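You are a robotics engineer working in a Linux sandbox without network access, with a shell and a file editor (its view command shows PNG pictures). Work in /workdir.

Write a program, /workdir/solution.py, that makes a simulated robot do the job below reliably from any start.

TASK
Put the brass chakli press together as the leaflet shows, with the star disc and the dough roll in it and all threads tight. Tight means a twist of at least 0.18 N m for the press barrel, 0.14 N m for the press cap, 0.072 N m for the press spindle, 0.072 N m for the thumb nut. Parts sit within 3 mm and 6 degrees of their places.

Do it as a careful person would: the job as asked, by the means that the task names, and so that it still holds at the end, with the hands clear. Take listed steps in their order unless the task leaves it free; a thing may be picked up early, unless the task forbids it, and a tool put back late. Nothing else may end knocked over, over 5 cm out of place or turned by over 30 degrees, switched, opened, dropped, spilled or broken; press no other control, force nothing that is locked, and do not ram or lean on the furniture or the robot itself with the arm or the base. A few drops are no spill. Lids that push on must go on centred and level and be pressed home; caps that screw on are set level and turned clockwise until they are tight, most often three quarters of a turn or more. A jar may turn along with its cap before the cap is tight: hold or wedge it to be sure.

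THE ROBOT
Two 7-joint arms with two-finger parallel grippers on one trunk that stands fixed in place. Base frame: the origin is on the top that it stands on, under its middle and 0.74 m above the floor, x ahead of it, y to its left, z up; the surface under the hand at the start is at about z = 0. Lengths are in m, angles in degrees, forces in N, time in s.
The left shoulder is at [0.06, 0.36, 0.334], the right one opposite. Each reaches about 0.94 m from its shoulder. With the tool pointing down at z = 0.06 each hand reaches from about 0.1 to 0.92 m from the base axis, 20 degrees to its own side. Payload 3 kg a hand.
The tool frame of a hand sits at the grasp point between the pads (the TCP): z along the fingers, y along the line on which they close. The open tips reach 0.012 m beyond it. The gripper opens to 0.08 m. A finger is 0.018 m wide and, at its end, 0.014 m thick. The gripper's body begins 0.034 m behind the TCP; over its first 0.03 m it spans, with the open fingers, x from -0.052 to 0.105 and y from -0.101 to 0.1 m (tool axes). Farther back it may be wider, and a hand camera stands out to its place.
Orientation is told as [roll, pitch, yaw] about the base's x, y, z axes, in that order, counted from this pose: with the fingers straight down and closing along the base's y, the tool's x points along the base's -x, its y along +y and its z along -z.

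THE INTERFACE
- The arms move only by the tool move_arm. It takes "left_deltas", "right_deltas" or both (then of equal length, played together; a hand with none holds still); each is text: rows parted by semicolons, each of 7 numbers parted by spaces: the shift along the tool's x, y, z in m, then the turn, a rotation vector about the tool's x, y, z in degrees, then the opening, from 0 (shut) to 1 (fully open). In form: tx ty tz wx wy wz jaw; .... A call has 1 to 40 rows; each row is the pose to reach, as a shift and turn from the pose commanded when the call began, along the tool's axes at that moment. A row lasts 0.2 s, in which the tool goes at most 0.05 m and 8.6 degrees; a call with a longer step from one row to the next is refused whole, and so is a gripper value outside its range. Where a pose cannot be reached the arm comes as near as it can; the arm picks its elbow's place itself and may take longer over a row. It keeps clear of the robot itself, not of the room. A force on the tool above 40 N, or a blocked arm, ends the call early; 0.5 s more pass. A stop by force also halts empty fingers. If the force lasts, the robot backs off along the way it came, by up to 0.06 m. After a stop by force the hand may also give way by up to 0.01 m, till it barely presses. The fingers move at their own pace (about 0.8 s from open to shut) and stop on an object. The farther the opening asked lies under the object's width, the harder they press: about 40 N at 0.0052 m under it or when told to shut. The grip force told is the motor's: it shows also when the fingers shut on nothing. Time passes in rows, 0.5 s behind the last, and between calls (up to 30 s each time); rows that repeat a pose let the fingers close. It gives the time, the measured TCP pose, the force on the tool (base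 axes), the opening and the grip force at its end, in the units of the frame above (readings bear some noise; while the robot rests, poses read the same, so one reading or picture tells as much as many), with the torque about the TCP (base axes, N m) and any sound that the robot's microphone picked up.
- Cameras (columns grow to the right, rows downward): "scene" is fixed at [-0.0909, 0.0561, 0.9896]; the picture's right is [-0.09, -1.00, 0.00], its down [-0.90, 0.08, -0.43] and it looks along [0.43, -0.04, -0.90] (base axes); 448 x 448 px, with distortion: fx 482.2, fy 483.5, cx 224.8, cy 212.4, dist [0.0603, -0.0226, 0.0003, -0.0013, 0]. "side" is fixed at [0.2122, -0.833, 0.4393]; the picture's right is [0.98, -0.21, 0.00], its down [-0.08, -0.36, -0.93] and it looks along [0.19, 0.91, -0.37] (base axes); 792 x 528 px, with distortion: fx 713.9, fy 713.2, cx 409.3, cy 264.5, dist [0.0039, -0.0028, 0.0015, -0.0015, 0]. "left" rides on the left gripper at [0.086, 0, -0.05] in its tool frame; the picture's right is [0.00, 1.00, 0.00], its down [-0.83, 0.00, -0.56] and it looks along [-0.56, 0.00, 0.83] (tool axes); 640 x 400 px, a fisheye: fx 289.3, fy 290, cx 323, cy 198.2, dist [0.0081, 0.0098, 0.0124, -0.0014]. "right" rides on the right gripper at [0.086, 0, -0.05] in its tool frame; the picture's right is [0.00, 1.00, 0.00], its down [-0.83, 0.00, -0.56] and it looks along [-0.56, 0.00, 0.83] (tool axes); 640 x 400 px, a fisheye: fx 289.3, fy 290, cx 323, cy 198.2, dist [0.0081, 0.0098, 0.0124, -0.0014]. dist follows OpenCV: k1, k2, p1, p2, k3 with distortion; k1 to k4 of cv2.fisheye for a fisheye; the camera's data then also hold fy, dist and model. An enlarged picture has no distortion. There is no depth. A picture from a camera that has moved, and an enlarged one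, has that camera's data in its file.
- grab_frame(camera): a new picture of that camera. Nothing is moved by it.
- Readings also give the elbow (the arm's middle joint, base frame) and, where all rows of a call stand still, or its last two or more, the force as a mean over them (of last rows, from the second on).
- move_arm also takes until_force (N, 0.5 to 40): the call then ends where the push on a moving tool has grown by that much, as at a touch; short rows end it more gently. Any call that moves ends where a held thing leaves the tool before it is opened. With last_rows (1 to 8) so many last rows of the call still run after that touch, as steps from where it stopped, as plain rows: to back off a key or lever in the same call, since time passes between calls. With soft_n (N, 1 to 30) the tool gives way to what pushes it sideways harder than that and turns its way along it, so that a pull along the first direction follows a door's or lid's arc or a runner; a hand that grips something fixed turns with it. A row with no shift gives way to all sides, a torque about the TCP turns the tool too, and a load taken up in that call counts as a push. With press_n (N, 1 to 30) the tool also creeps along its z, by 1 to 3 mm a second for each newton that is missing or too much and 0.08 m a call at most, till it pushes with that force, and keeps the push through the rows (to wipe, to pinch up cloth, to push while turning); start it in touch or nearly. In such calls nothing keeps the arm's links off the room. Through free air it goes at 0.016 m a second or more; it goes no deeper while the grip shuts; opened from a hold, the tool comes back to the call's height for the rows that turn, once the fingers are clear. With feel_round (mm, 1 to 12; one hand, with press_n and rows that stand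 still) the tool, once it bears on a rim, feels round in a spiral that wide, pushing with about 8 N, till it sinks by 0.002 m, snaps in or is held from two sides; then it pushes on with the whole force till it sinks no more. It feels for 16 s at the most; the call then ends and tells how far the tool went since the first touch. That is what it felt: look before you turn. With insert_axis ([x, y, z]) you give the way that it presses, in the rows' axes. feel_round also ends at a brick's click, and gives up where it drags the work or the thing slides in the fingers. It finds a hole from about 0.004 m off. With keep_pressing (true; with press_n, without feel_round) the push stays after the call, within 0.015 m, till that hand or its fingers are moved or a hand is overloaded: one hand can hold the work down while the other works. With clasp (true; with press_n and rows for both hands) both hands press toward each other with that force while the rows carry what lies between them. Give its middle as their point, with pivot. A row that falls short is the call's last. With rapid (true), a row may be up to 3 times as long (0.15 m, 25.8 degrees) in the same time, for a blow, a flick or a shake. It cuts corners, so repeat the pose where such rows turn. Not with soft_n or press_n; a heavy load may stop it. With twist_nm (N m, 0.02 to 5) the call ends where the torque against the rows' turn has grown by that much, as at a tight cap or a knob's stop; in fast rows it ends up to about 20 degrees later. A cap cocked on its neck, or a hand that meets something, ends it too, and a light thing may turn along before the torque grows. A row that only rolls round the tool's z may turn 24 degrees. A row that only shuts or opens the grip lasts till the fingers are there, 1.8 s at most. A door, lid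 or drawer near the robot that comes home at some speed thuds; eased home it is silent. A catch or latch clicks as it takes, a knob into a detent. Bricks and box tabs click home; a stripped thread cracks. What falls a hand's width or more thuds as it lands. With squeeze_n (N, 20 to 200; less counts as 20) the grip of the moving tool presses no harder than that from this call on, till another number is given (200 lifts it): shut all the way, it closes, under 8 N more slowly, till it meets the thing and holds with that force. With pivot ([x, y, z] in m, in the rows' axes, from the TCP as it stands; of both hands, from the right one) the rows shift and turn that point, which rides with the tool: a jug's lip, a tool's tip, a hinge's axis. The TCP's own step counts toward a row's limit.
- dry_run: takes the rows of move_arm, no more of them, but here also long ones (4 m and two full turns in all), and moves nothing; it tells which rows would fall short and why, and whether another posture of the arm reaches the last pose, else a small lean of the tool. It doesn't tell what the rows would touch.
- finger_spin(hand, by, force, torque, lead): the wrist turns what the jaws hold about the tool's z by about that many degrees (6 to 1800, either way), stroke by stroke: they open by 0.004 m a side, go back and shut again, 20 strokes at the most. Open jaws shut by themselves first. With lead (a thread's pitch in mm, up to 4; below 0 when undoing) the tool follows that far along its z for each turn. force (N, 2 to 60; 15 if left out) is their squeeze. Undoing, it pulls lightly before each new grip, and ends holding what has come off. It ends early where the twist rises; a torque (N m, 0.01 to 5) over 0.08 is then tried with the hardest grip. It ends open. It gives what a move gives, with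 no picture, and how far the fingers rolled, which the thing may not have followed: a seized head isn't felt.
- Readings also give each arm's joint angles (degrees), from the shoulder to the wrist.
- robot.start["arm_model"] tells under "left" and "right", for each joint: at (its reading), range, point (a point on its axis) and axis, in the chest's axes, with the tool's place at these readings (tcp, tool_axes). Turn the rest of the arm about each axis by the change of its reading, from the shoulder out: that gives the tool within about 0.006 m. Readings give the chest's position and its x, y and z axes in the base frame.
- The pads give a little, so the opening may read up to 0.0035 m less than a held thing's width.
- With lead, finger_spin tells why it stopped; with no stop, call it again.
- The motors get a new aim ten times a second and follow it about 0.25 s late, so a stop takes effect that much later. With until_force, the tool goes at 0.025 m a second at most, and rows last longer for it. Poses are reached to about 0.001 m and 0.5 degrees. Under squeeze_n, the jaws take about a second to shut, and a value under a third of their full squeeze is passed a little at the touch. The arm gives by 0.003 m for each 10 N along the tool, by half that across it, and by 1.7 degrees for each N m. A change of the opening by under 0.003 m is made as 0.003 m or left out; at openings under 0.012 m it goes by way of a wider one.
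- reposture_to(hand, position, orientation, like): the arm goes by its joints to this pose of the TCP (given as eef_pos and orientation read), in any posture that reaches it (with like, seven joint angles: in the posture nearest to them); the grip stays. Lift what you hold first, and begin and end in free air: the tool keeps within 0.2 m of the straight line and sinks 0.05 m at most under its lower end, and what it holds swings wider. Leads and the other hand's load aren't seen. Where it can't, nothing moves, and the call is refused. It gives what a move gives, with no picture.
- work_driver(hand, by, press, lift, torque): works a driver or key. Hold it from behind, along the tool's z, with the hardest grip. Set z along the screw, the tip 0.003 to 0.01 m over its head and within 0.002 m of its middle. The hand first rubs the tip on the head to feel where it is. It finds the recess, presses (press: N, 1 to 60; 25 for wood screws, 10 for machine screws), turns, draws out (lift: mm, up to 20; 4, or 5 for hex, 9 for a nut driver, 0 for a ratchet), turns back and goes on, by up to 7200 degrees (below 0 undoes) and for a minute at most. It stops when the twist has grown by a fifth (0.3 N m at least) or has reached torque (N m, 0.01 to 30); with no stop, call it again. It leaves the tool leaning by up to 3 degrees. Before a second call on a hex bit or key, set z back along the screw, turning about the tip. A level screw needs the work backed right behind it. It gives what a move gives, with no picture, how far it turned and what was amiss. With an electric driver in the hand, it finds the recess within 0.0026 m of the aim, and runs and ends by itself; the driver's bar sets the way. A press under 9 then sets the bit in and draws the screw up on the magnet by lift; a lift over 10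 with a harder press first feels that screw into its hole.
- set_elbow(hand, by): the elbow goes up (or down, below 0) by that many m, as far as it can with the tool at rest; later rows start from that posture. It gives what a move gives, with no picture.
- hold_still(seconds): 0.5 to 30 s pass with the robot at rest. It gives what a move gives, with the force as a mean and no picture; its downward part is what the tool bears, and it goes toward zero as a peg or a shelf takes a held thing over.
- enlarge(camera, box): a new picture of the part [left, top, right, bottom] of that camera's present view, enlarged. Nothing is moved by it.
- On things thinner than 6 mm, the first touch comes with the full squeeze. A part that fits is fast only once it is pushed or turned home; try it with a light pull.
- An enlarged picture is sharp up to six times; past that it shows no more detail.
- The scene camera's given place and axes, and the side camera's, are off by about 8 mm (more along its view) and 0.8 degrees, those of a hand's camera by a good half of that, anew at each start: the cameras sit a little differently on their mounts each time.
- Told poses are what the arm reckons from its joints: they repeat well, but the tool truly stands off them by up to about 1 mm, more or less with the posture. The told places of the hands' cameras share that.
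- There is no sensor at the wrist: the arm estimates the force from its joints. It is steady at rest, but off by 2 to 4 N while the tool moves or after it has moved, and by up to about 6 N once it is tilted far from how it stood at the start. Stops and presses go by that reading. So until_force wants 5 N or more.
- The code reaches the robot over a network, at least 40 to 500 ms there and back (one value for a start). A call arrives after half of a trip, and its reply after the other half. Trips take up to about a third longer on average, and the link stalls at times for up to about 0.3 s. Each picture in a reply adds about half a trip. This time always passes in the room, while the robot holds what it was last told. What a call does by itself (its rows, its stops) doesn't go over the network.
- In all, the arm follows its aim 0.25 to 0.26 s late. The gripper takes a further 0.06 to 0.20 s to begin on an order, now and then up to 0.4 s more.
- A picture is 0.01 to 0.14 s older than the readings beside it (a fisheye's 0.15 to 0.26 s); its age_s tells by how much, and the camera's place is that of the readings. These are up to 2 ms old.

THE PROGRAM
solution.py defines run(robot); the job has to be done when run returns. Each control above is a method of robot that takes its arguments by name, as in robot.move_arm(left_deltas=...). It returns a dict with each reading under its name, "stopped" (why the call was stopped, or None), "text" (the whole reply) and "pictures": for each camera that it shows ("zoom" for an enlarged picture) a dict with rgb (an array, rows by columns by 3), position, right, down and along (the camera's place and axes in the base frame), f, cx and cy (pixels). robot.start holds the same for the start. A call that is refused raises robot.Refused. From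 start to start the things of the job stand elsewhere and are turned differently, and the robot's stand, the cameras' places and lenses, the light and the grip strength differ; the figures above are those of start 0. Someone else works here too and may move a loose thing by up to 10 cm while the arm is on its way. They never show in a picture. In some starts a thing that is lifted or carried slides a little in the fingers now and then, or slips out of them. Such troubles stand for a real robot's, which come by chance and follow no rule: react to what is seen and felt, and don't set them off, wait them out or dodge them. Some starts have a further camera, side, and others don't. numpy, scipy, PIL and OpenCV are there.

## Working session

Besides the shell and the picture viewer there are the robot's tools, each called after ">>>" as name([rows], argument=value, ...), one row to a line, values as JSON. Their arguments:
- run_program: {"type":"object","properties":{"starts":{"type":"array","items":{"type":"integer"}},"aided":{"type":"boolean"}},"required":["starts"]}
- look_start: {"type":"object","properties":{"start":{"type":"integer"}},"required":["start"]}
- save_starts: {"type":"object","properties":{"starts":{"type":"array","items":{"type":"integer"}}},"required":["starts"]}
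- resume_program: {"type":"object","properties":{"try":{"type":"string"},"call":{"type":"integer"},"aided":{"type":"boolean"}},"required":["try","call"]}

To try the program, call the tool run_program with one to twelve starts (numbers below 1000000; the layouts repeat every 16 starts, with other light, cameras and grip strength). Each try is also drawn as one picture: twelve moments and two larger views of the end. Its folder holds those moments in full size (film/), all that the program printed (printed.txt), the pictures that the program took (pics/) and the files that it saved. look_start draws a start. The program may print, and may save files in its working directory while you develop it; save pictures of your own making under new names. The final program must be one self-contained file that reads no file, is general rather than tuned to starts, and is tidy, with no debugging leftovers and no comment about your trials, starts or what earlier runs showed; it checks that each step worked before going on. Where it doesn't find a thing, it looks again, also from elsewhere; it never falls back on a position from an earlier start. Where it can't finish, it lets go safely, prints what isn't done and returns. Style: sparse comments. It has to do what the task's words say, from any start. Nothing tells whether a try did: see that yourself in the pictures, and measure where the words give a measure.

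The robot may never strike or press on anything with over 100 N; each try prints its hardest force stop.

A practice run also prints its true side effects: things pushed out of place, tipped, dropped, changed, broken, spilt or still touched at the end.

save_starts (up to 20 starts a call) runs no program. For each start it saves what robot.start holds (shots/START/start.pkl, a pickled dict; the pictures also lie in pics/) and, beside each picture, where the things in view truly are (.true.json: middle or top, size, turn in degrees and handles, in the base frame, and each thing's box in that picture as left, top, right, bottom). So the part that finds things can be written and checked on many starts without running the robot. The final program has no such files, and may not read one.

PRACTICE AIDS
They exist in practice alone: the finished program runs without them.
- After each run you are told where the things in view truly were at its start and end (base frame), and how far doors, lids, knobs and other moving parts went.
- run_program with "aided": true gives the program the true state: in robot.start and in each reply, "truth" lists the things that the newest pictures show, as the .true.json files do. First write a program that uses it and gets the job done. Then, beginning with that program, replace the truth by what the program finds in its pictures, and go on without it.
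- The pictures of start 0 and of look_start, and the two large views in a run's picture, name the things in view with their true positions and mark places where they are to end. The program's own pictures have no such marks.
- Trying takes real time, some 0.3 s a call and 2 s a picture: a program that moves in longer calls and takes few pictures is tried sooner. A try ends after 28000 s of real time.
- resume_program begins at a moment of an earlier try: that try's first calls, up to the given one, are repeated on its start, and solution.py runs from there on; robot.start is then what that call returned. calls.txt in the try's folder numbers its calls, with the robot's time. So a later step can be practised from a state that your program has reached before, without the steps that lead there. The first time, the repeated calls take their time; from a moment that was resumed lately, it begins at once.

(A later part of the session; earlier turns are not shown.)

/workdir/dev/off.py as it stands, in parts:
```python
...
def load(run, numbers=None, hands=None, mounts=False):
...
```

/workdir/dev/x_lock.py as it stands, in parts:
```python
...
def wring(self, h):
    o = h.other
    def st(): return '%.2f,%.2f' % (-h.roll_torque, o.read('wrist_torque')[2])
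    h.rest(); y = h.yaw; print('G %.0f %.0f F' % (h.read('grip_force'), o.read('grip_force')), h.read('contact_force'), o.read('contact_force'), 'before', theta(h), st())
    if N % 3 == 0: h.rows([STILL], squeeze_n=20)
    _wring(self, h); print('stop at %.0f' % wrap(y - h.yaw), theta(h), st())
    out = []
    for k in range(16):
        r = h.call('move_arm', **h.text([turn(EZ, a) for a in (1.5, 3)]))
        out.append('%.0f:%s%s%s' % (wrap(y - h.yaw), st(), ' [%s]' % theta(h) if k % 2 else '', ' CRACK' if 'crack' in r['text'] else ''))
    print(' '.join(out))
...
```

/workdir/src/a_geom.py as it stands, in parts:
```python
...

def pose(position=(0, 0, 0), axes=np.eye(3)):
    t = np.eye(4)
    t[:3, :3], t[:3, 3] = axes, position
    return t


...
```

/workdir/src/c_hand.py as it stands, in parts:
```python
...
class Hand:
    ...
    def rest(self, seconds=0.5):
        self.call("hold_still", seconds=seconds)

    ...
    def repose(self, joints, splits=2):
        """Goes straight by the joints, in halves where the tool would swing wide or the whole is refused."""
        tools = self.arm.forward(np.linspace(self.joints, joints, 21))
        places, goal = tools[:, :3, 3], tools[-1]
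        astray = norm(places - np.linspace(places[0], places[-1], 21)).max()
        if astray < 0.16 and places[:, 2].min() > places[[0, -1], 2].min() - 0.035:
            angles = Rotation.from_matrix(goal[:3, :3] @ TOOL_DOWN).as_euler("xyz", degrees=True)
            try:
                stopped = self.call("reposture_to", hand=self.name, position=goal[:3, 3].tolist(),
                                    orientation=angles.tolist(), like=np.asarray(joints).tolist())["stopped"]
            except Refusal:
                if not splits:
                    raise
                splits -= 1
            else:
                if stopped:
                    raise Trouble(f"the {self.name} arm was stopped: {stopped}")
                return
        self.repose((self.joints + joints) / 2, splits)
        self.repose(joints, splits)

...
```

>>> run_program(starts=[207,208,209,210,211,212,213,214,215,216,217,218])

```text
start 207: the program ran to its end; ended at 1563 s after 948 calls; force stops 0; side effects: none; picture: runs/064_start207/film.png
truly, at the start (base frame, m): press ring middle [0.285, 0.03, 0.007], turned -90.0 degrees; star disc middle [0.365, 0.245, 0.023], turned -90.0 degrees; dough roll middle [0.289, 0.276, 0.033], turned -126.0 degrees; press piston middle [0.258, 0.35, 0.025], turned 113.0 degrees; press crank middle [0.284, -0.261, 0.03], turned -104.0 degrees; press barrel middle [0.389, -0.196, 0.033], turned 29.0 degrees; press cap middle [0.212, -0.132, 0.022], turned 146.0 degrees; press spindle middle [0.36, -0.25, 0.059], turned 90.0 degrees; thumb nut middle [0.293, -0.125, 0.017], turned 106.0 degrees; chakli press leaflet middle [0.537, 0.094, 0.133], turned -91.0 degrees; white crank board middle [0.305, -0.185, 0.022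], turned -90.0 degrees; sieve disc middle [0.365, 0.175, 0.023], turned -90.0 degrees; ribbon disc middle [0.365, 0.315, 0.023], turned -90.0 degrees; white disc board middle [0.305, 0.245, 0.011], turned -90.0 degrees
truly, at the end (base frame, m): press ring middle [0.283, 0.026, 0.007], turned 28.0 degrees; star disc middle [0.284, 0.025, 0.004], turned 83.0 degrees; dough roll middle [0.284, 0.027, 0.03], turned 37.0 degrees; press piston middle [0.284, 0.026, 0.071], turned -94.0 degrees; press crank middle [0.291, -0.002, 0.191], turned -74.0 degrees; press barrel middle [0.283, 0.026, 0.05], turned -84.0 degrees; press cap middle [0.283, 0.026, 0.099], turned -164.0 degrees; press spindle middle [0.283, 0.026, 0.139], turned -71.0 degrees; thumb nut middle [0.283, 0.026, 0.191], turned 32.0 degrees
Setback: the star disc slipped out of the hand.
Setback: the star disc slipped out of the hand.
Setback: the barrel is not where it was.
Setback: the barrel slipped out of the hand.
Setback: the dough roll slipped out of the hand.
Setback: the cap slipped out of the hand.
The press is together and its threads are tight.

start 208: the program ran to its end; ended at 1214 s after 748 calls; force stops 0; side effects: none; picture: runs/064_start208/film.png
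truly, at the start (base frame, m): press ring middle [0.235, 0.03, 0.007], turned -90.0 degrees; star disc middle [0.315, 0.245, 0.023], turned -90.0 degrees; dough roll middle [0.247, 0.306, 0.033], turned 145.0 degrees; press piston middle [0.161, 0.252, 0.025], turned -11.0 degrees; press crank middle [0.167, -0.167, 0.03], turned -45.0 degrees; press barrel middle [0.331, -0.097, 0.033], turned -56.0 degrees; press cap middle [0.335, -0.295, 0.019], turned -16.0 degrees; press spindle middle [0.286, -0.245, 0.059], turned 74.0 degrees; thumb nut middle [0.269, -0.284, 0.017], turned 121.0 degrees; chakli press leaflet middle [0.521, 0.031, 0.133], turned -89.0 degrees; sieve disc middle [0.315, 0.175, 0.023], turned -90.0 degrees
truly, at the end (base frame, m): press ring middle [0.232, 0.028, 0.007], turned 33.0 degrees; star disc middle [0.232, 0.029, 0.004], turned -84.0 degrees; dough roll middle [0.23, 0.029, 0.03], turned 12.0 degrees; press piston middle [0.231, 0.028, 0.071], turned 169.0 degrees; press crank middle [0.244, 0.001, 0.191], turned -65.0 degrees; press barrel middle [0.232, 0.028, 0.05], turned -61.0 degrees; press cap middle [0.232, 0.028, 0.099], turned 139.0 degrees; press spindle middle [0.232, 0.028, 0.139], turned -60.0 degrees; thumb nut middle [0.232, 0.028, 0.191], turned -152.0 degrees
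Setback: the dough roll is not where it was.
The press is together and its threads are tight.

start 209: the program ran to its end; ended at 1563 s after 779 calls; force stops 0; side effects: none; picture: runs/064_start209/film.png
truly, at the start (base frame, m): press ring middle [0.285, 0.13, 0.007], turned -90.0 degrees; star disc middle [0.365, 0.345, 0.023], turned -90.0 degrees; dough roll middle [0.249, 0.357, 0.033], turned -167.0 degrees; press piston middle [0.29, 0.432, 0.025], turned 76.0 degrees; press crank middle [0.227, -0.101, 0.03], turned 18.0 degrees; press barrel middle [0.338, -0.219, 0.03], turned -123.0 degrees; press cap middle [0.238, 0.006, 0.022], turned -133.0 degrees; press spindle middle [0.36, -0.15, 0.059], turned 90.0 degrees; thumb nut middle [0.282, -0.212, 0.009], turned 71.0 degrees; chakli press leaflet middle [0.552, 0.065, 0.133], turned -88.0 degrees; white crank board middle [0.305, -0.085, 0.022], turned -90.0 degrees; sieve disc middle [0.365, 0.275, 0.023], turned -90.0 degrees; ribbon disc middle [0.365, 0.415, 0.023], turned -90.0 degrees; white disc board middle [0.305, 0.345, 0.011], turned -90.0 degrees; checked cloth middle [0.521, 0.595, 0.018], its own corners [[0.556, 0.496, 0.001], [0.459, 0.538, 0.001], [0.415, 0.545, 0.002], [0.58, 0.735, 0.004]], 29% lying open
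truly, at the end (base frame, m): press ring middle [0.29, 0.136, 0.007], turned -172.0 degrees; star disc middle [0.29, 0.135, 0.004], turned 69.0 degrees; dough roll middle [0.29, 0.136, 0.03], turned 154.0 degrees; press piston middle [0.29, 0.136, 0.071], turned 81.0 degrees; press crank middle [0.307, 0.112, 0.191], turned -55.0 degrees; press barrel middle [0.29, 0.136, 0.05], turned 20.0 degrees; press cap middle [0.29, 0.136, 0.099], turned 65.0 degrees; press spindle middle [0.29, 0.136, 0.139], turned 127.0 degrees; thumb nut middle [0.29, 0.136, 0.191], turned -23.0 degrees
The press is together and its threads are tight.

start 210: the program ran to its end; ended at 1238 s after 776 calls; force stops 0; side effects: none; picture: runs/064_start210/film.png
truly, at the start (base frame, m): press ring middle [0.285, 0.03, 0.007], turned -90.0 degrees; star disc middle [0.366, 0.252, 0.023], turned -90.0 degrees; dough roll middle [0.301, 0.283, 0.033], turned -23.0 degrees; press piston middle [0.305, 0.367, 0.025], turned -179.0 degrees; press crank middle [0.176, -0.249, 0.026], turned -56.0 degrees; press barrel middle [0.45, -0.104, 0.025], turned 1.0 degrees; press cap middle [0.276, -0.076, 0.022], turned 167.0 degrees; press spindle middle [0.36, -0.25, 0.059], turned 90.0 degrees; thumb nut middle [0.403, -0.23, 0.017], turned 77.0 degrees; chakli press leaflet middle [0.574, -0.004, 0.133], turned -90.0 degrees; sieve disc middle [0.365, 0.182, 0.023], turned -90.0 degrees; ribbon disc middle [0.366, 0.322, 0.023], turned -90.0 degrees; white disc board middle [0.306, 0.253, 0.011], turned -90.0 degrees
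truly, at the end (base frame, m): press ring middle [0.287, 0.033, 0.007], turned -6.0 degrees; star disc middle [0.287, 0.034, 0.004], turned -130.0 degrees; dough roll middle [0.286, 0.033, 0.03], turned 102.0 degrees; press piston middle [0.288, 0.033, 0.071], turned -60.0 degrees; press crank middle [0.299, 0.006, 0.191], turned -66.0 degrees; press barrel middle [0.287, 0.033, 0.05], turned -10.0 degrees; press cap middle [0.287, 0.033, 0.099], turned -171.0 degrees; press spindle middle [0.287, 0.033, 0.139], turned -62.0 degrees; thumb nut middle [0.287, 0.033, 0.191], turned -176.0 degrees
Setback: the dough roll is not where it was.
The press is together and its threads are tight.

start 211: the program ran to its end; ended at 1773 s after 974 calls; force stops 0; side effects: none; picture: runs/064_start211/film.png
truly, at the start (base frame, m): press ring middle [0.285, 0.03, 0.007], turned -90.0 degrees; star disc middle [0.365, 0.254, 0.023], turned -90.0 degrees; dough roll middle [0.232, 0.316, 0.033], turned -101.0 degrees; press piston middle [0.304, 0.284, 0.025], turned -5.0 degrees; press crank middle [0.252, -0.252, 0.03], turned -11.0 degrees; press barrel middle [0.353, -0.091, 0.033], turned 124.0 degrees; press cap middle [0.211, -0.161, 0.022], turned 145.0 degrees; press spindle middle [0.366, -0.251, 0.059], turned 87.0 degrees; thumb nut middle [0.241, -0.314, 0.011], turned -4.0 degrees; chakli press leaflet middle [0.563, 0.098, 0.133], turned -95.0 degrees; sieve disc middle [0.365, 0.184, 0.023], turned -90.0 degrees; ribbon disc middle [0.366, 0.324, 0.023], turned -90.0 degrees; white disc board middle [0.305, 0.254, 0.011], turned -90.0 degrees; white crank board middle [0.315, -0.183, 0.022], turned -93.0 degrees
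truly, at the end (base frame, m): press ring middle [0.285, 0.026, 0.007], turned 31.0 degrees; star disc middle [0.285, 0.027, 0.004], turned -61.0 degrees; dough roll middle [0.285, 0.026, 0.03], turned 166.0 degrees; press piston middle [0.284, 0.027, 0.071], turned 155.0 degrees; press crank middle [0.297, 0.0, 0.191], turned -67.0 degrees; press barrel middle [0.285, 0.026, 0.05], turned -69.0 degrees; press cap middle [0.285, 0.026, 0.099], turned -137.0 degrees; press spindle middle [0.285, 0.026, 0.139], turned -62.0 degrees; thumb nut middle [0.285, 0.026, 0.191], turned -177.0 degrees
Setback: the star disc slipped out of the hand.
Setback: the dough roll slipped out of the hand.
Setback: the thumb nut slipped out of the hand.
Setback: the hand met something on its way to the thumb nut.
Setback: the thumb nut slipped out of the hand.
The press is together and its threads are tight.

start 212: the program ran to its end; ended at 1409 s after 865 calls; force stops 0; side effects: none; picture: runs/064_start212/film.png
truly, at the start (base frame, m): press ring middle [0.285, 0.03, 0.007], turned -90.0 degrees; star disc middle [0.365, 0.245, 0.023], turned -90.0 degrees; dough roll middle [0.278, 0.282, 0.033], turned -110.0 degrees; press piston middle [0.249, 0.353, 0.025], turned 41.0 degrees; press crank middle [0.19, -0.248, 0.03], turned 59.0 degrees; press barrel middle [0.325, -0.109, 0.033], turned 25.0 degrees; press cap middle [0.204, -0.097, 0.022], turned 91.0 degrees; press spindle middle [0.36, -0.25, 0.059], turned 90.0 degrees; thumb nut middle [0.394, -0.048, 0.011], turned 2.0 degrees; chakli press leaflet middle [0.549, -0.083, 0.133], turned -84.0 degrees; sieve disc middle [0.365, 0.175, 0.023], turned -90.0 degrees; ribbon disc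 middle [0.365, 0.315, 0.023], turned -90.0 degrees; checked cloth middle [0.521, 0.495, 0.018], its own corners [[0.556, 0.396, 0.001], [0.459, 0.438, 0.001], [0.415, 0.445, 0.002], [0.58, 0.636, 0.004]], 29% lying open; white disc board middle [0.305, 0.245, 0.011], turned -90.0 degrees; white crank board middle [0.305, -0.185, 0.022], turned -90.0 degrees
truly, at the end (base frame, m): press ring middle [0.295, 0.024, 0.007], turned 37.0 degrees; star disc middle [0.296, 0.024, 0.004], turned -87.0 degrees; dough roll middle [0.295, 0.025, 0.03], turned 67.0 degrees; press piston middle [0.295, 0.024, 0.071], turned 175.0 degrees; press crank middle [0.32, 0.008, 0.191], turned -32.0 degrees; press barrel middle [0.295, 0.024, 0.05], turned 156.0 degrees; press cap middle [0.295, 0.024, 0.099], turned -82.0 degrees; press spindle middle [0.295, 0.024, 0.139], turned -28.0 degrees; thumb nut middle [0.295, 0.024, 0.191], turned -108.0 degrees
Setback: the crank is not in the hand as it was.
Setback: the left hand missed its grip.
The press is together and its threads are tight.

start 213: the program ran to its end; ended at 1505 s after 859 calls; force stops 0; side effects: none; picture: runs/064_start213/film.png
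truly, at the start (base frame, m): press ring middle [0.285, 0.03, 0.007], turned -90.0 degrees; star disc middle [0.365, 0.245, 0.023], turned -90.0 degrees; dough roll middle [0.277, 0.426, 0.02], turned -4.0 degrees; press piston middle [0.188, 0.284, 0.023], turned -115.0 degrees; press crank middle [0.24, -0.316, 0.022], turned -178.0 degrees; press barrel middle [0.314, -0.081, 0.033], turned -46.0 degrees; press cap middle [0.224, -0.127, 0.022], turned -93.0 degrees; press spindle middle [0.36, -0.25, 0.059], turned 90.0 degrees; thumb nut middle [0.43, -0.132, 0.011], turned -92.0 degrees; chakli press leaflet middle [0.568, -0.035, 0.133], turned -85.0 degrees; sieve disc middle [0.365, 0.175, 0.023], turned -90.0 degrees; ribbon disc middle [0.365, 0.315, 0.023], turned -90.0 degrees; white disc board middle [0.305, 0.245, 0.011], turned -90.0 degrees; checked cloth middle [0.521, 0.495, 0.018], its own corners [[0.556, 0.396, 0.001], [0.459, 0.438, 0.001], [0.415, 0.445, 0.002], [0.58, 0.635, 0.004]], 29% lying open; white crank board middle [0.305, -0.185, 0.022], turned -90.0 degrees
truly, at the end (base frame, m): press ring middle [0.296, 0.023, 0.007], turned -5.0 degrees; star disc middle [0.295, 0.022, 0.004], turned -128.0 degrees; dough roll middle [0.295, 0.023, 0.03], turned 45.0 degrees; press piston middle [0.296, 0.022, 0.071], turned 17.0 degrees; press crank middle [0.304, -0.005, 0.191], turned -74.0 degrees; press barrel middle [0.296, 0.023, 0.05], turned -67.0 degrees; press cap middle [0.296, 0.023, 0.099], turned -45.0 degrees; press spindle middle [0.296, 0.023, 0.139], turned -71.0 degrees; thumb nut middle [0.296, 0.023, 0.191], turned -15.0 degrees
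The press is together and its threads are tight.

start 214: the program ran to its end; ended at 1226 s after 725 calls; force stops 0; side effects: none; picture: runs/064_start214/film.png
truly, at the start (base frame, m): press ring middle [0.235, 0.08, 0.007], turned -90.0 degrees; star disc middle [0.315, 0.295, 0.023], turned -90.0 degrees; dough roll middle [0.205, 0.24, 0.033], turned -90.0 degrees; press piston middle [0.212, 0.301, 0.025], turned -80.0 degrees; press crank middle [0.35, -0.079, 0.03], turned 52.0 degrees; press barrel middle [0.266, -0.21, 0.033], turned -79.0 degrees; press cap middle [0.212, -0.074, 0.022], turned -84.0 degrees; press spindle middle [0.327, -0.17, 0.059], turned 95.0 degrees; thumb nut middle [0.136, -0.126, 0.009], turned -40.0 degrees; chakli press leaflet middle [0.504, 0.048, 0.133], turned -91.0 degrees; checked cloth middle [0.471, 0.545, 0.018], its own corners [[0.506, 0.446, 0.001], [0.409, 0.488, 0.001], [0.365, 0.495, 0.002], [0.53, 0.685, 0.004]], 29% lying open; ribbon disc middle [0.315, 0.365, 0.023], turned -90.0 degrees; sieve disc middle [0.315, 0.225, 0.023], turned -90.0 degrees; white crank board middle [0.267, -0.111, 0.022], turned -85.0 degrees; white disc board middle [0.255, 0.295, 0.011], turned -90.0 degrees
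truly, at the end (base frame, m): press ring middle [0.241, 0.083, 0.007], turned 16.0 degrees; star disc middle [0.241, 0.084, 0.004], turned -111.0 degrees; dough roll middle [0.242, 0.081, 0.03], turned 78.0 degrees; press piston middle [0.241, 0.083, 0.071], turned 91.0 degrees; press crank middle [0.221, 0.104, 0.191], turned 134.0 degrees; press barrel middle [0.241, 0.083, 0.05], turned -142.0 degrees; press cap middle [0.241, 0.083, 0.099], turned -43.0 degrees; press spindle middle [0.241, 0.083, 0.139], turned -44.0 degrees; thumb nut middle [0.241, 0.083, 0.191], turned 67.0 degrees
The press is together and its threads are tight.

start 215: the program ran to its end; ended at 1504 s after 842 calls; force stops 0; side effects: none; picture: runs/064_start215/film.png
truly, at the start (base frame, m): press ring middle [0.285, 0.03, 0.007], turned -90.0 degrees; star disc middle [0.365, 0.245, 0.023], turned -90.0 degrees; dough roll middle [0.148, 0.254, 0.02], turned 112.0 degrees; press piston middle [0.268, 0.253, 0.025], turned 32.0 degrees; press crank middle [0.27, -0.251, 0.03], turned 30.0 degrees; press barrel middle [0.411, -0.296, 0.033], turned -97.0 degrees; press cap middle [0.226, -0.112, 0.022], turned 58.0 degrees; press spindle middle [0.36, -0.25, 0.059], turned 90.0 degrees; thumb nut middle [0.203, -0.27, 0.017], turned -170.0 degrees; chakli press leaflet middle [0.551, -0.017, 0.133], turned -87.0 degrees; sieve disc middle [0.365, 0.175, 0.023], turned -90.0 degrees; ribbon disc middle [0.365, 0.315, 0.023], turned -90.0 degrees; white disc board middle [0.305, 0.245, 0.011], turned -90.0 degrees; checked cloth middle [0.521, 0.495, 0.018], its own corners [[0.556, 0.396, 0.001], [0.459, 0.438, 0.001], [0.415, 0.445, 0.002], [0.58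, 0.636, 0.004]], 29% lying open
truly, at the end (base frame, m): press ring middle [0.292, 0.024, 0.007], turned -16.0 degrees; star disc middle [0.292, 0.025, 0.004], turned -138.0 degrees; dough roll middle [0.292, 0.023, 0.03], turned -120.0 degrees; press piston middle [0.291, 0.024, 0.071], turned 158.0 degrees; press crank middle [0.296, -0.005, 0.191], turned -82.0 degrees; press barrel middle [0.292, 0.024, 0.05], turned -107.0 degrees; press cap middle [0.292, 0.024, 0.099], turned 47.0 degrees; press spindle middle [0.292, 0.024, 0.139], turned -80.0 degrees; thumb nut middle [0.292, 0.024, 0.191], turned -104.0 degrees
Setback: the cap slipped out of the hand.
The press is together and its threads are tight.

start 216: the program ran to its end; ended at 1237 s after 762 calls; force stops 0; side effects: none; picture: runs/064_start216/film.png
truly, at the start (base frame, m): press ring middle [0.235, -0.02, 0.007], turned -90.0 degrees; star disc middle [0.315, 0.195, 0.023], turned -90.0 degrees; dough roll middle [0.205, 0.14, 0.033], turned -90.0 degrees; press piston middle [0.244, 0.294, 0.025], turned 51.0 degrees; press crank middle [0.402, -0.187, 0.01], turned -82.0 degrees; press barrel middle [0.233, -0.128, 0.033], turned 107.0 degrees; press cap middle [0.141, -0.216, 0.021], turned -121.0 degrees; press spindle middle [0.31, -0.3, 0.059], turned 90.0 degrees; thumb nut middle [0.332, -0.344, 0.017], turned -171.0 degrees; chakli press leaflet middle [0.518, 0.032, 0.133], turned -91.0 degrees; spice tin leaflet middle [0.529, -0.94, 0.343], turned -90.0 degrees
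truly, at the end (base frame, m): press ring middle [0.234, -0.016, 0.007], turned -44.0 degrees; star disc middle [0.234, -0.016, 0.004], turned -115.0 degrees; dough roll middle [0.234, -0.016, 0.03], turned 19.0 degrees; press piston middle [0.234, -0.016, 0.071], turned 146.0 degrees; press crank middle [0.227, -0.044, 0.191], turned -104.0 degrees; press barrel middle [0.234, -0.016, 0.05], turned -143.0 degrees; press cap middle [0.234, -0.016, 0.099], turned -131.0 degrees; press spindle middle [0.234, -0.016, 0.139], turned -101.0 degrees; thumb nut middle [0.234, -0.016, 0.191], turned -113.0 degrees
The press is together and its threads are tight.

start 217: the program ran to its end; ended at 1336 s after 816 calls; force stops 0; side effects: none; picture: runs/064_start217/film.png
truly, at the start (base frame, m): press ring middle [0.285, 0.03, 0.007], turned -90.0 degrees; star disc middle [0.365, 0.245, 0.023], turned -90.0 degrees; dough roll middle [0.212, 0.251, 0.033], turned 168.0 degrees; press piston middle [0.284, 0.273, 0.025], turned -36.0 degrees; press crank middle [0.306, -0.337, 0.01], turned -173.0 degrees; press barrel middle [0.4, -0.101, 0.033], turned -60.0 degrees; press cap middle [0.232, -0.165, 0.022], turned -161.0 degrees; press spindle middle [0.36, -0.25, 0.059], turned 90.0 degrees; thumb nut middle [0.436, -0.17, 0.011], turned 97.0 degrees; chakli press leaflet middle [0.569, 0.067, 0.133], turned -91.0 degrees; white crank board middle [0.305, -0.185, 0.022], turned -90.0 degrees; sieve disc middle [0.365, 0.175, 0.023], turned -90.0 degrees; ribbon disc middle [0.365, 0.315, 0.023], turned -90.0 degrees; white disc board middle [0.305, 0.245, 0.011], turned -90.0 degrees
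truly, at the end (base frame, m): press ring middle [0.29, 0.031, 0.007], turned 15.0 degrees; star disc middle [0.289, 0.031, 0.004], turned -107.0 degrees; dough roll middle [0.289, 0.031, 0.03], turned -47.0 degrees; press piston middle [0.29, 0.031, 0.071], turned 125.0 degrees; press crank middle [0.315, 0.016, 0.191], turned -31.0 degrees; press barrel middle [0.29, 0.031, 0.05], turned -62.0 degrees; press cap middle [0.29, 0.031, 0.099], turned -88.0 degrees; press spindle middle [0.29, 0.031, 0.139], turned -25.0 degrees; thumb nut middle [0.29, 0.031, 0.191], turned 57.0 degrees
The press is together and its threads are tight.

start 218: the program ran to its end; ended at 2243 s after 1347 calls; force stops 0; side effects: none; picture: runs/064_start218/film.png
truly, at the start (base frame, m): press ring middle [0.285, -0.02, 0.007], turned -90.0 degrees; star disc middle [0.365, 0.195, 0.023], turned -90.0 degrees; dough roll middle [0.128, 0.214, 0.02], turned -105.0 degrees; press piston middle [0.282, 0.327, 0.021], turned 81.0 degrees; press crank middle [0.215, -0.272, 0.03], turned -19.0 degrees; press barrel middle [0.401, -0.203, 0.033], turned 16.0 degrees; press cap middle [0.198, -0.155, 0.022], turned 20.0 degrees; press spindle middle [0.36, -0.3, 0.059], turned 90.0 degrees; thumb nut middle [0.331, -0.153, 0.017], turned 64.0 degrees; chakli press leaflet middle [0.581, -0.002, 0.133], turned -90.0 degrees; sieve disc middle [0.365, 0.125, 0.023], turned -90.0 degrees; ribbon disc middle [0.365, 0.265, 0.023], turned -90.0 degrees; white disc board middle [0.305, 0.195, 0.011], turned -90.0 degrees; white crank board middle [0.305, -0.235, 0.022], turned -90.0 degrees
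truly, at the end (base frame, m): press ring middle [0.286, -0.026, 0.007], turned -51.0 degrees; star disc middle [0.288, -0.026, 0.004], turned 177.0 degrees; dough roll middle [0.287, -0.025, 0.03], turned -77.0 degrees; press piston middle [0.287, -0.025, 0.071], turned -150.0 degrees; press crank middle [0.26, -0.014, 0.191], turned 156.0 degrees; press barrel middle [0.286, -0.026, 0.05], turned 85.0 degrees; press cap middle [0.286, -0.026, 0.099], turned 37.0 degrees; press spindle middle [0.286, -0.026, 0.139], turned -112.0 degrees; thumb nut middle [0.286, -0.026, 0.191], turned 1.0 degrees
Setback: the barrel slipped out of the hand.
Setback: the piston is not where it was.
Setback: the crank slipped out of the hand.
Setback: the thumb nut slipped out of the hand.
Setback: the thumb nut slipped out of the hand.
Setback: the thumb nut slipped out of the hand.
Setback: the thumb nut slipped out of the hand.
Setback: the right hand missed its grip.
Setback: the thumb nut slipped out of the hand.
The press is together and its threads are tight.
```

```bash
cd /workdir; cmp solution.py runs/064_start207/solution.py && echo "solution.py is the file that ran"; python3 - <<'E'
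import glob,cv2,numpy as np
ims=[]
for s in range(207,219):
    f=sorted(glob.glob(f'runs/064_start{s}/film/11_*'))[0]
    im=cv2.imread(f); h,w=im.shape[:2]
    im=cv2.resize(im[:int(h*0.7),120:520],(500,350),interpolation=cv2.INTER_CUBIC)
    im=np.uint8(np.clip(im*(115/im.mean()),0,255))
    cv2.putText(im,str(s),(8,340),0,0.8,(255,255,0),2); ims.append(im)
cv2.imwrite('dev/ends_064.png',np.vstack([np.hstack(ims[i:i+3]) for i in range(0,12,3)]))
E
for b in 062 064; do echo "== $b"; cat runs/${b}_start*/printed.txt | sed 's/the \(star disc\|barrel\|dough roll\|piston\|cap\|crank\|thumb nut\|spindle\|press\)/PART/; s/left\|right/X/' | cut -c1-70 | sort | uniq -c | sort -rn; echo "tries with drops: $(grep -l 'slipped out' runs/${b}_start*/printed.txt | wc -l)"; done; grep -n "#" solution.py | grep -v "# -----"; grep -nE "open\(|truth|pickle|import " solution.py
```

```text
solution.py is the file that ran
== 062
     12 The press is together and its threads are tight.
     10 Setback: PART slipped out of the hand.
      9 Setback: PART is not where it was.
      2 Setback: the X hand missed its grip.
      2 Setback: no clear way for the X arm.
      2 Setback: PART slipped in the hand.
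      1 Setback: the hand met something on its way to PART.
      1 Setback: the X arm was stopped: stopped (right hand): the force on the
tries with drops: 5
== 064
     17 Setback: PART slipped out of the hand.
     12 The press is together and its threads are tight.
      4 Setback: PART is not where it was.
      2 Setback: the X hand missed its grip.
      1 Setback: the hand met something on its way to PART.
      1 Setback: PART is not in the hand as it was.
tries with drops: 4
1105:            # The tall leaflet gets up to twice the usual berth.
1681:            # Its outline is nearly a ball's, so it is fitted only in the ways in which it can rest.
1778:            # A part that only slid in the fingers is measured before it is used.
2056:            # It has to meet the piston without a push, or it sinks into the dough and lifts the cap.
2:import contextlib
3:from dataclasses import dataclass, field, replace
4:from functools import partial
6:import cv2
7:import numpy as np
8:from scipy.sparse.csgraph import dijkstra
9:from scipy.spatial.transform import Rotation
```

View /workdir/dev/ends_064.png

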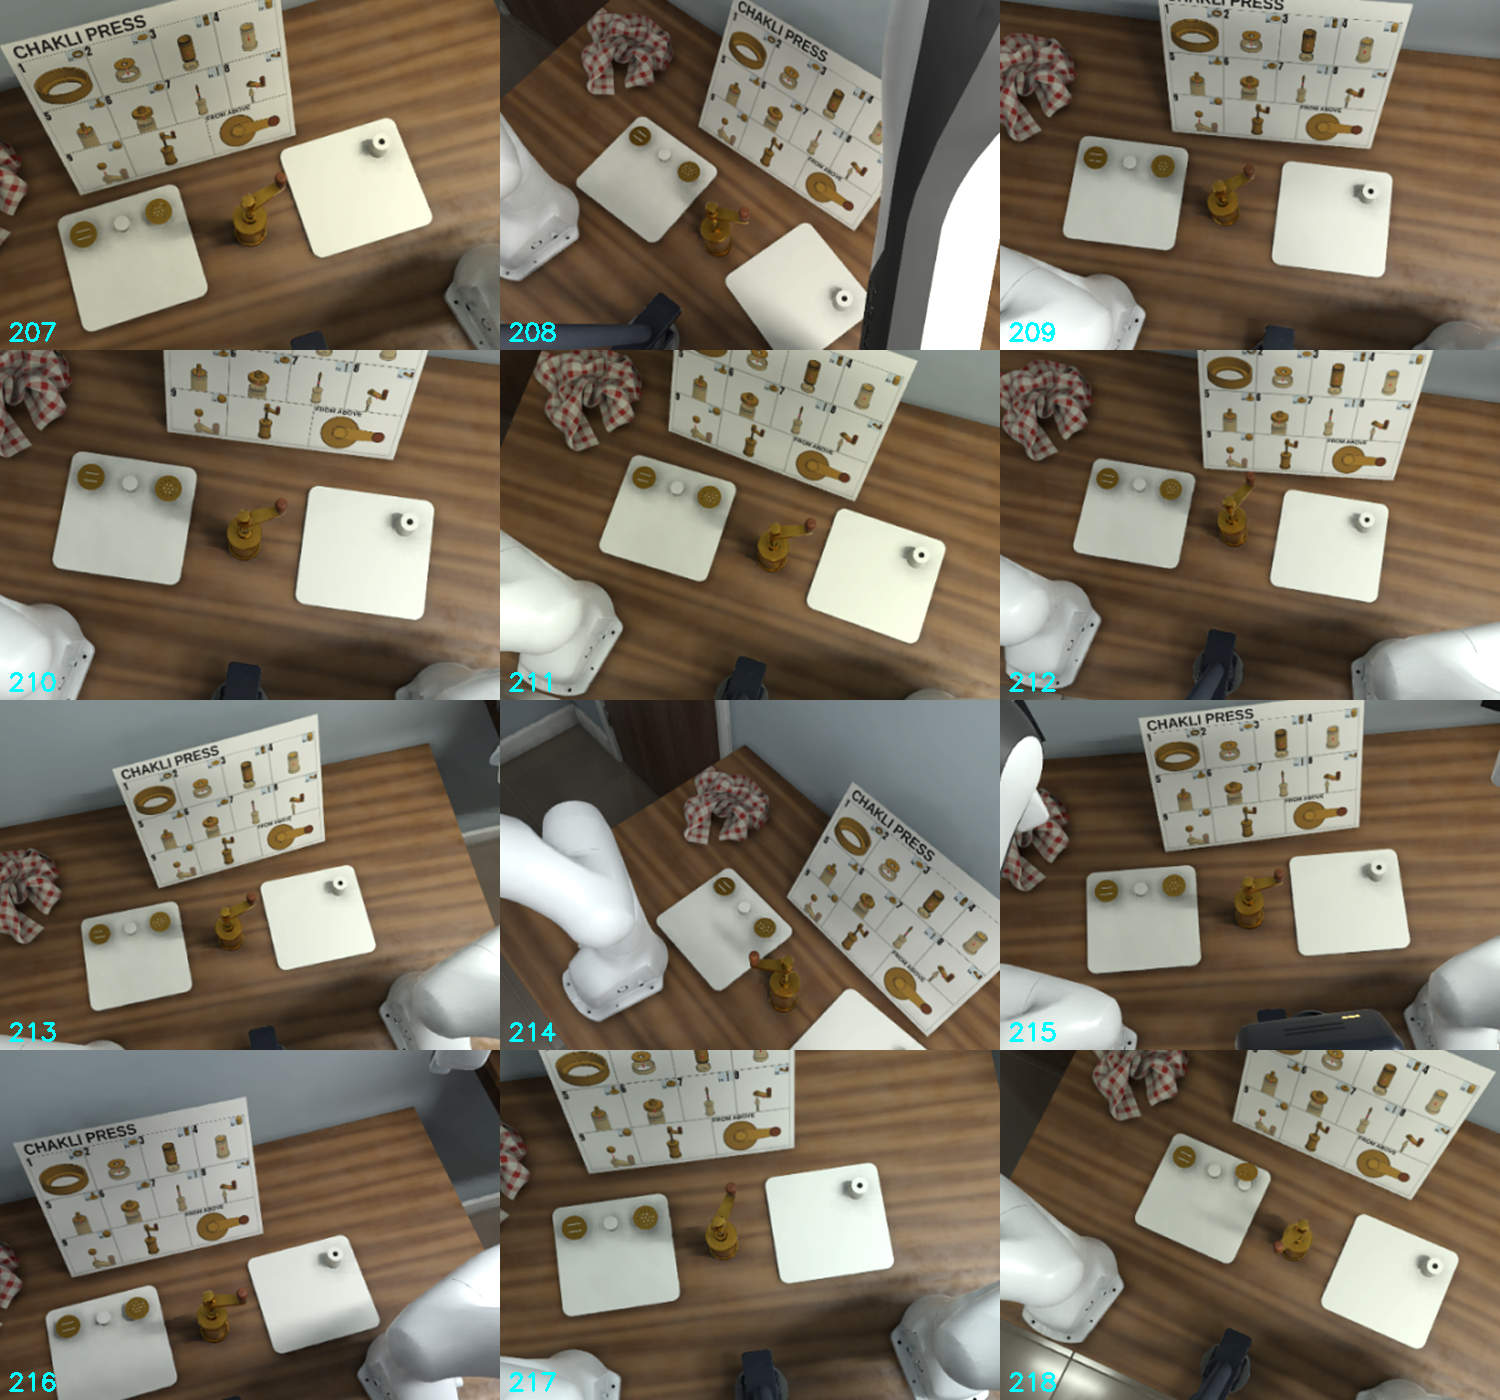

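```bash
cd /workdir; python3 - <<'E'
import glob,cv2,numpy as np
ims=[]
for f in sorted(glob.glob('runs/064_start218/film/*.png')):
    im=cv2.imread(f)[50:210,210:390]
    im=cv2.resize(im,None,fx=2.2,fy=2.2,interpolation=cv2.INTER_CUBIC)
    im=np.uint8(np.clip(im*1.4,0,255)); cv2.putText(im,f.split('_')[-1][:-4],(6,24),0,0.8,(255,255,0),2); ims.append(im)
cv2.imwrite('dev/v.png',np.vstack([np.hstack(ims[i:i+4]) for i in range(0,12,4)]))
E
```

```text
(no output)
```

View /workdir/dev/v.png

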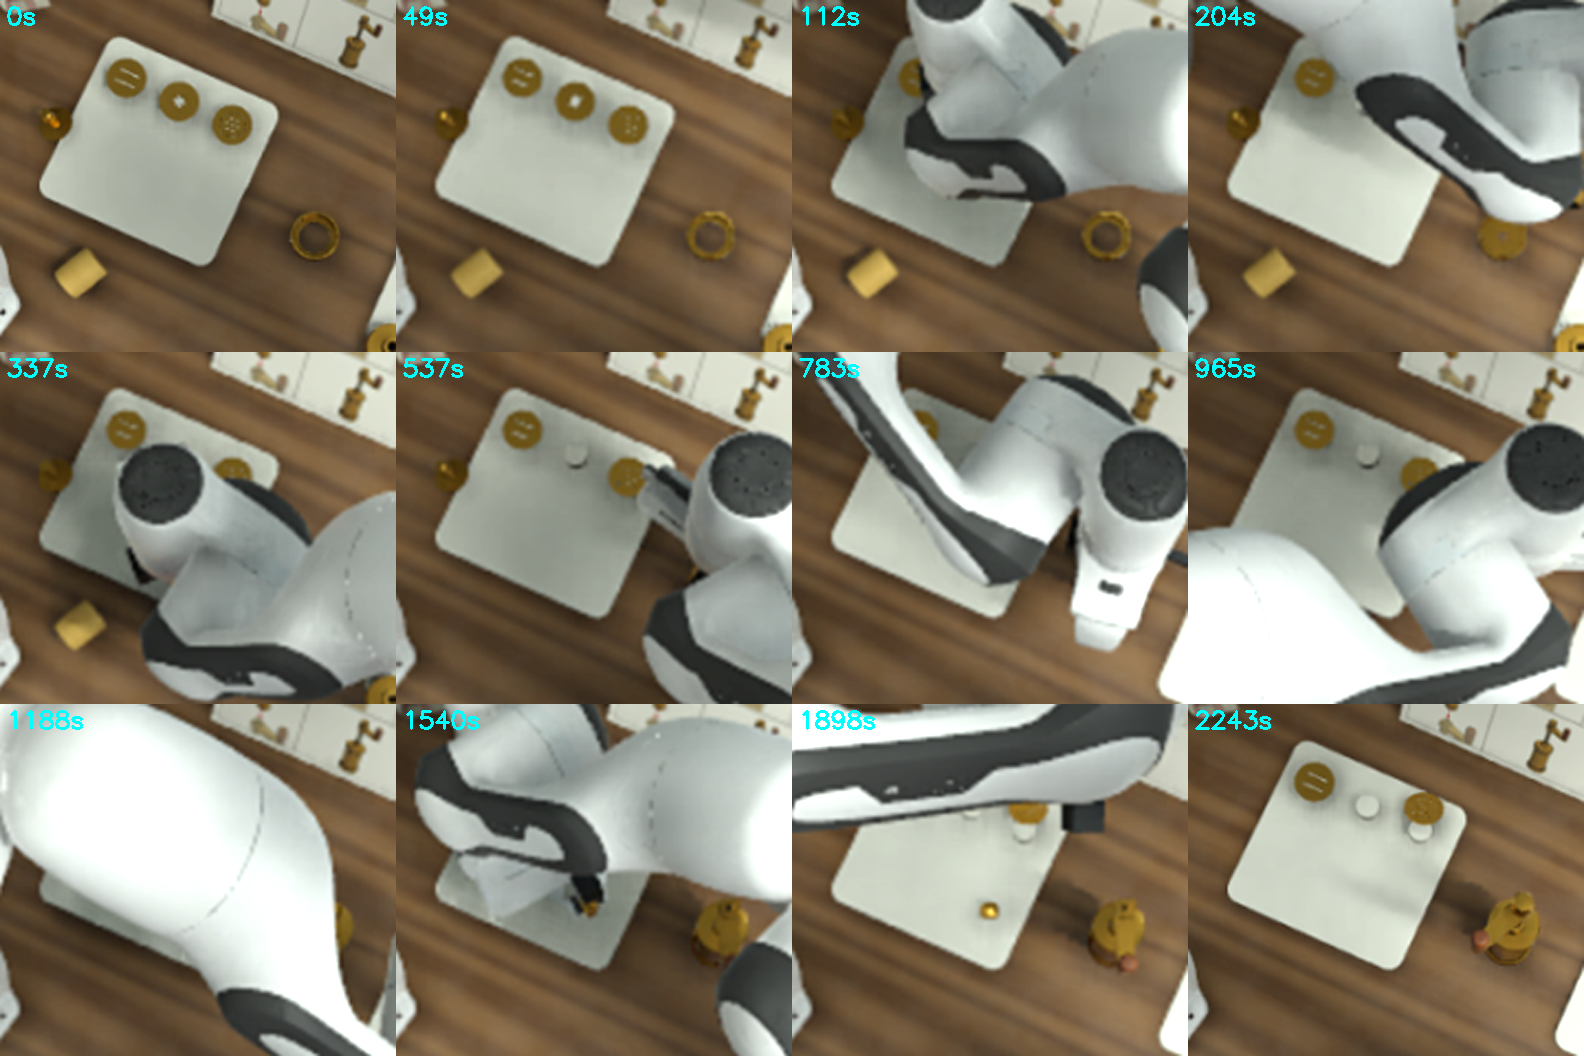

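```bash
cd /workdir; python3 - <<'E'
import json,glob,cv2,numpy as np
d='runs/064_start218/'
rows=[l.split() for l in open(d+'calls.txt')]
E=[r for r in rows if r[3]=='enlarge']
fs=sorted(glob.glob(d+'pics/*_zoom.json'),key=lambda f:int(f.split('/')[-1].split('_')[0]))
print(len(E),len(fs)); ims=[]
P=np.array([0.365,0.125,0.023])
for r,f in zip(E,fs):
    if float(r[1])<1180: continue
    j=json.load(open(f)); v=P-j['position']; z=v@j['along']
    if z<0.03: continue
    u=np.array([v@j['right'],v@j['down']])/z*j['f']+(j['cx'],j['cy'])
    im=cv2.imread(f[:-4]+'png'); h=im.shape[0]; R=0.06*j['f']/z
    if (u>0).all() and (u<h).all():
        s=130/R; M=np.array([[s,0,130-s*u[0]],[0,s,130-s*u[1]]]); c=cv2.warpAffine(im,M,(260,260))
        c=np.uint8(np.clip(c*1.3,0,255)); cv2.putText(c,'#%s %ss'%(r[0],r[1]),(4,18),0,0.55,(255,255,0),2); ims.append(c)
print(len(ims)); ims=ims[:30]; ims+=[ims[0]*0]*(-len(ims)%6)
cv2.imwrite('dev/v.png',np.vstack([np.hstack(ims[i:i+6]) for i in range(0,len(ims),6)]))
ab={'move_arm':'m','reposture_to':'R','hold_still':'h','enlarge':'E'}
for i in range(660,len(rows),60): print(rows[i][0],rows[i][1],''.join(ab[r[3]] for r in rows[i:i+60]))
E
```

```text
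223 223
35
661 1086.7 mmmhmmRhEmmmmmmRhERhEmRRhEmmmmmmhmmRhERhERhERRhERhERhERRhERh
721 1180.3 EmRhERhEmRhEmmmmhmmRRhEmmmmmmRRRhERhEmRhEmmmmhmmRhEmmmmmmRhE
781 1279.6 RhEmRhEmmmmhmmRhEmmmmmmRhERhEmRRhEmmmmmmRhERhERmmmhEmmmmmmmm
841 1374.4 mmRhERhEmRRRhERhEmRRRhERhEmRhEmmmmmmRRhmmRhERhERhERhERhERRhE
901 1465.4 RhERhERRhERhEmRRhERhEmRRhERhEmRhEmmmmmmRhEmmmmmmRhERhEmRRRhE
961 1573.0 RhEmRRRhEmmmmmmhmmRRhERhERhERRhERhERhEmRhERhEmRhEmmmmmmRhmmR
1021 1675.9 hERhERhERRhERhERhEmRhERhEmRhEmmmmmmRRhEmmmmmmRRRhERhEmRhEmmm
1081 1775.6 mmhmmRRhERhERhERRhERhERhEmRRRhERhEmRhEmmmmmmRhERhERhERRhERhE
1141 1887.5 RhEmRRRhERhEmRhEmmmmmmhmmRRhERhERhERRhERhERhEmRRRhERhEmRhEmm
1201 1995.5 mmmmRRhEmmmmmmRhERhEmRhEmmmmmmRRhERhERmmmhEmmmmmmmmmmmmmmmmm
1261 2095.4 mmmmmmmmmmmmmmmmmmmmmmmmmmmmmmmmmmmmmmmmmmmmmmmmmmmmmmmmmmmm
1321 2204.5 mmmmmmmmmmmmmmmmRhERhEmmmmR
```

View /workdir/dev/v.png

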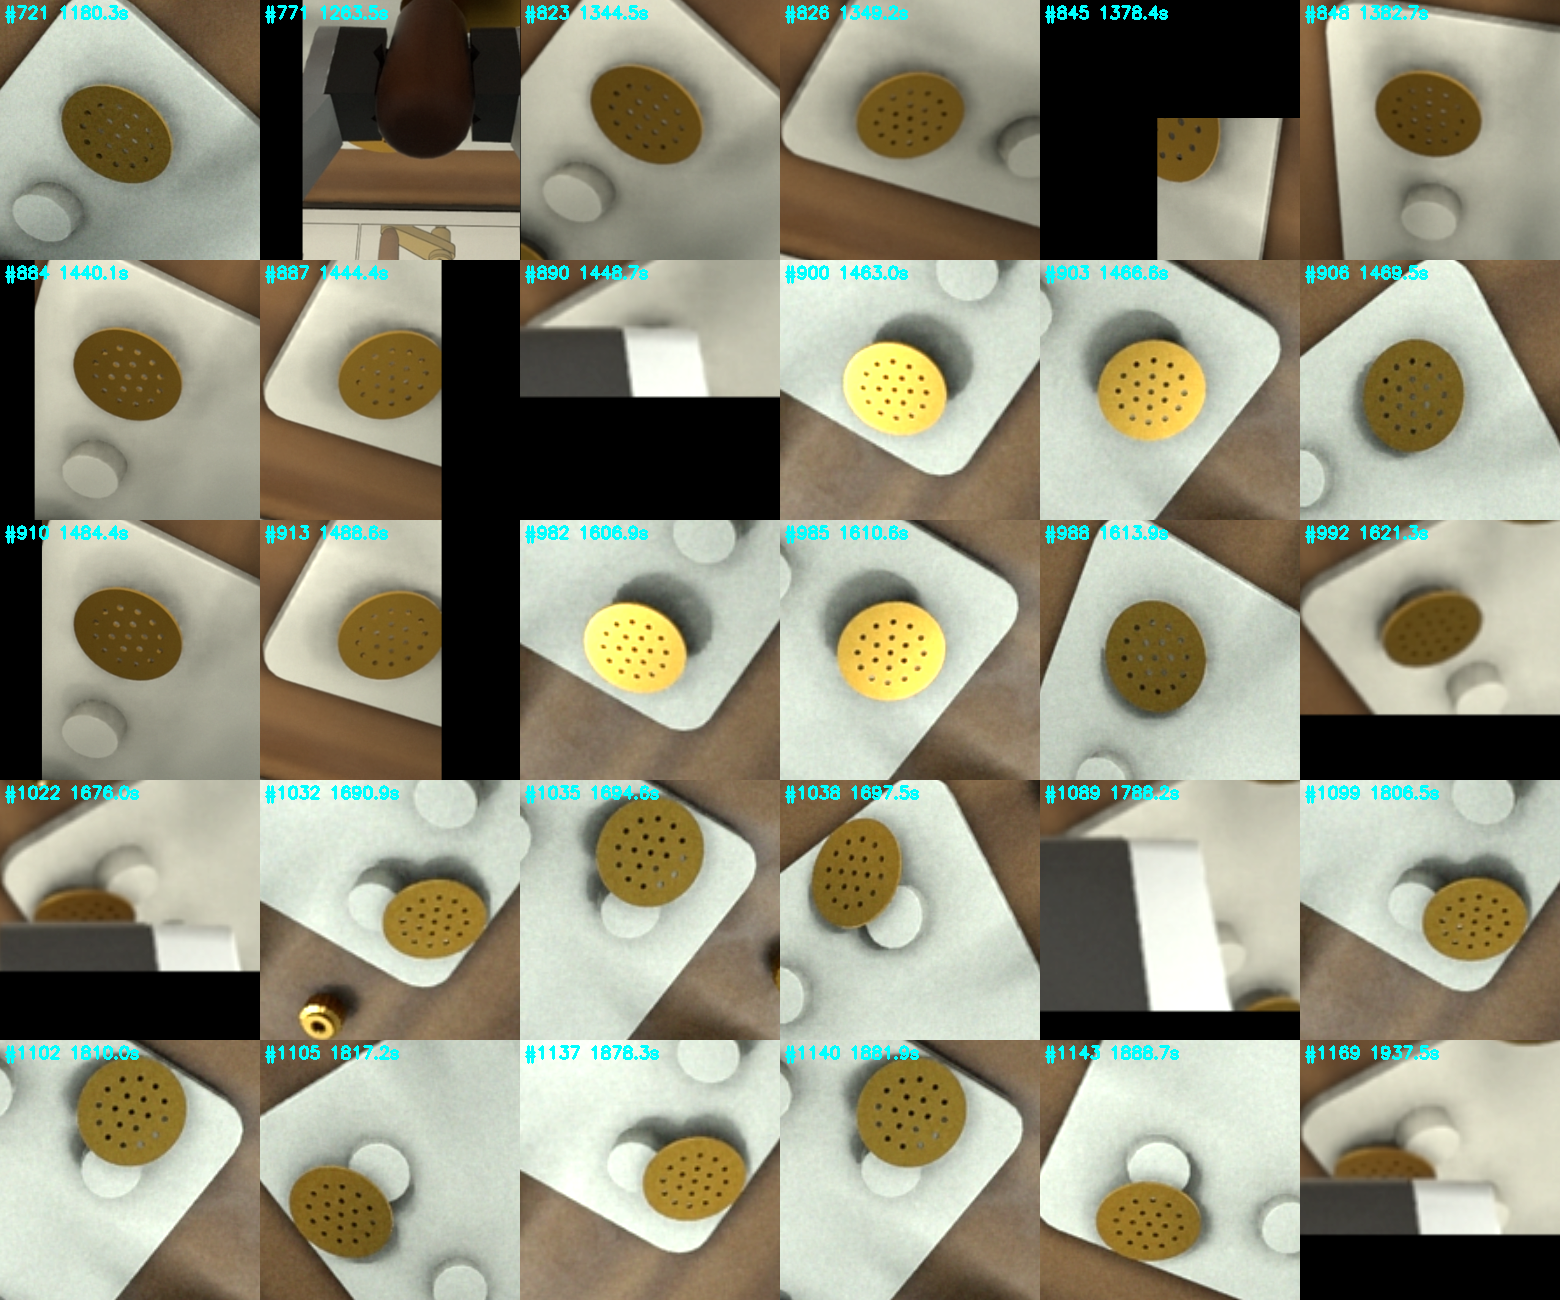

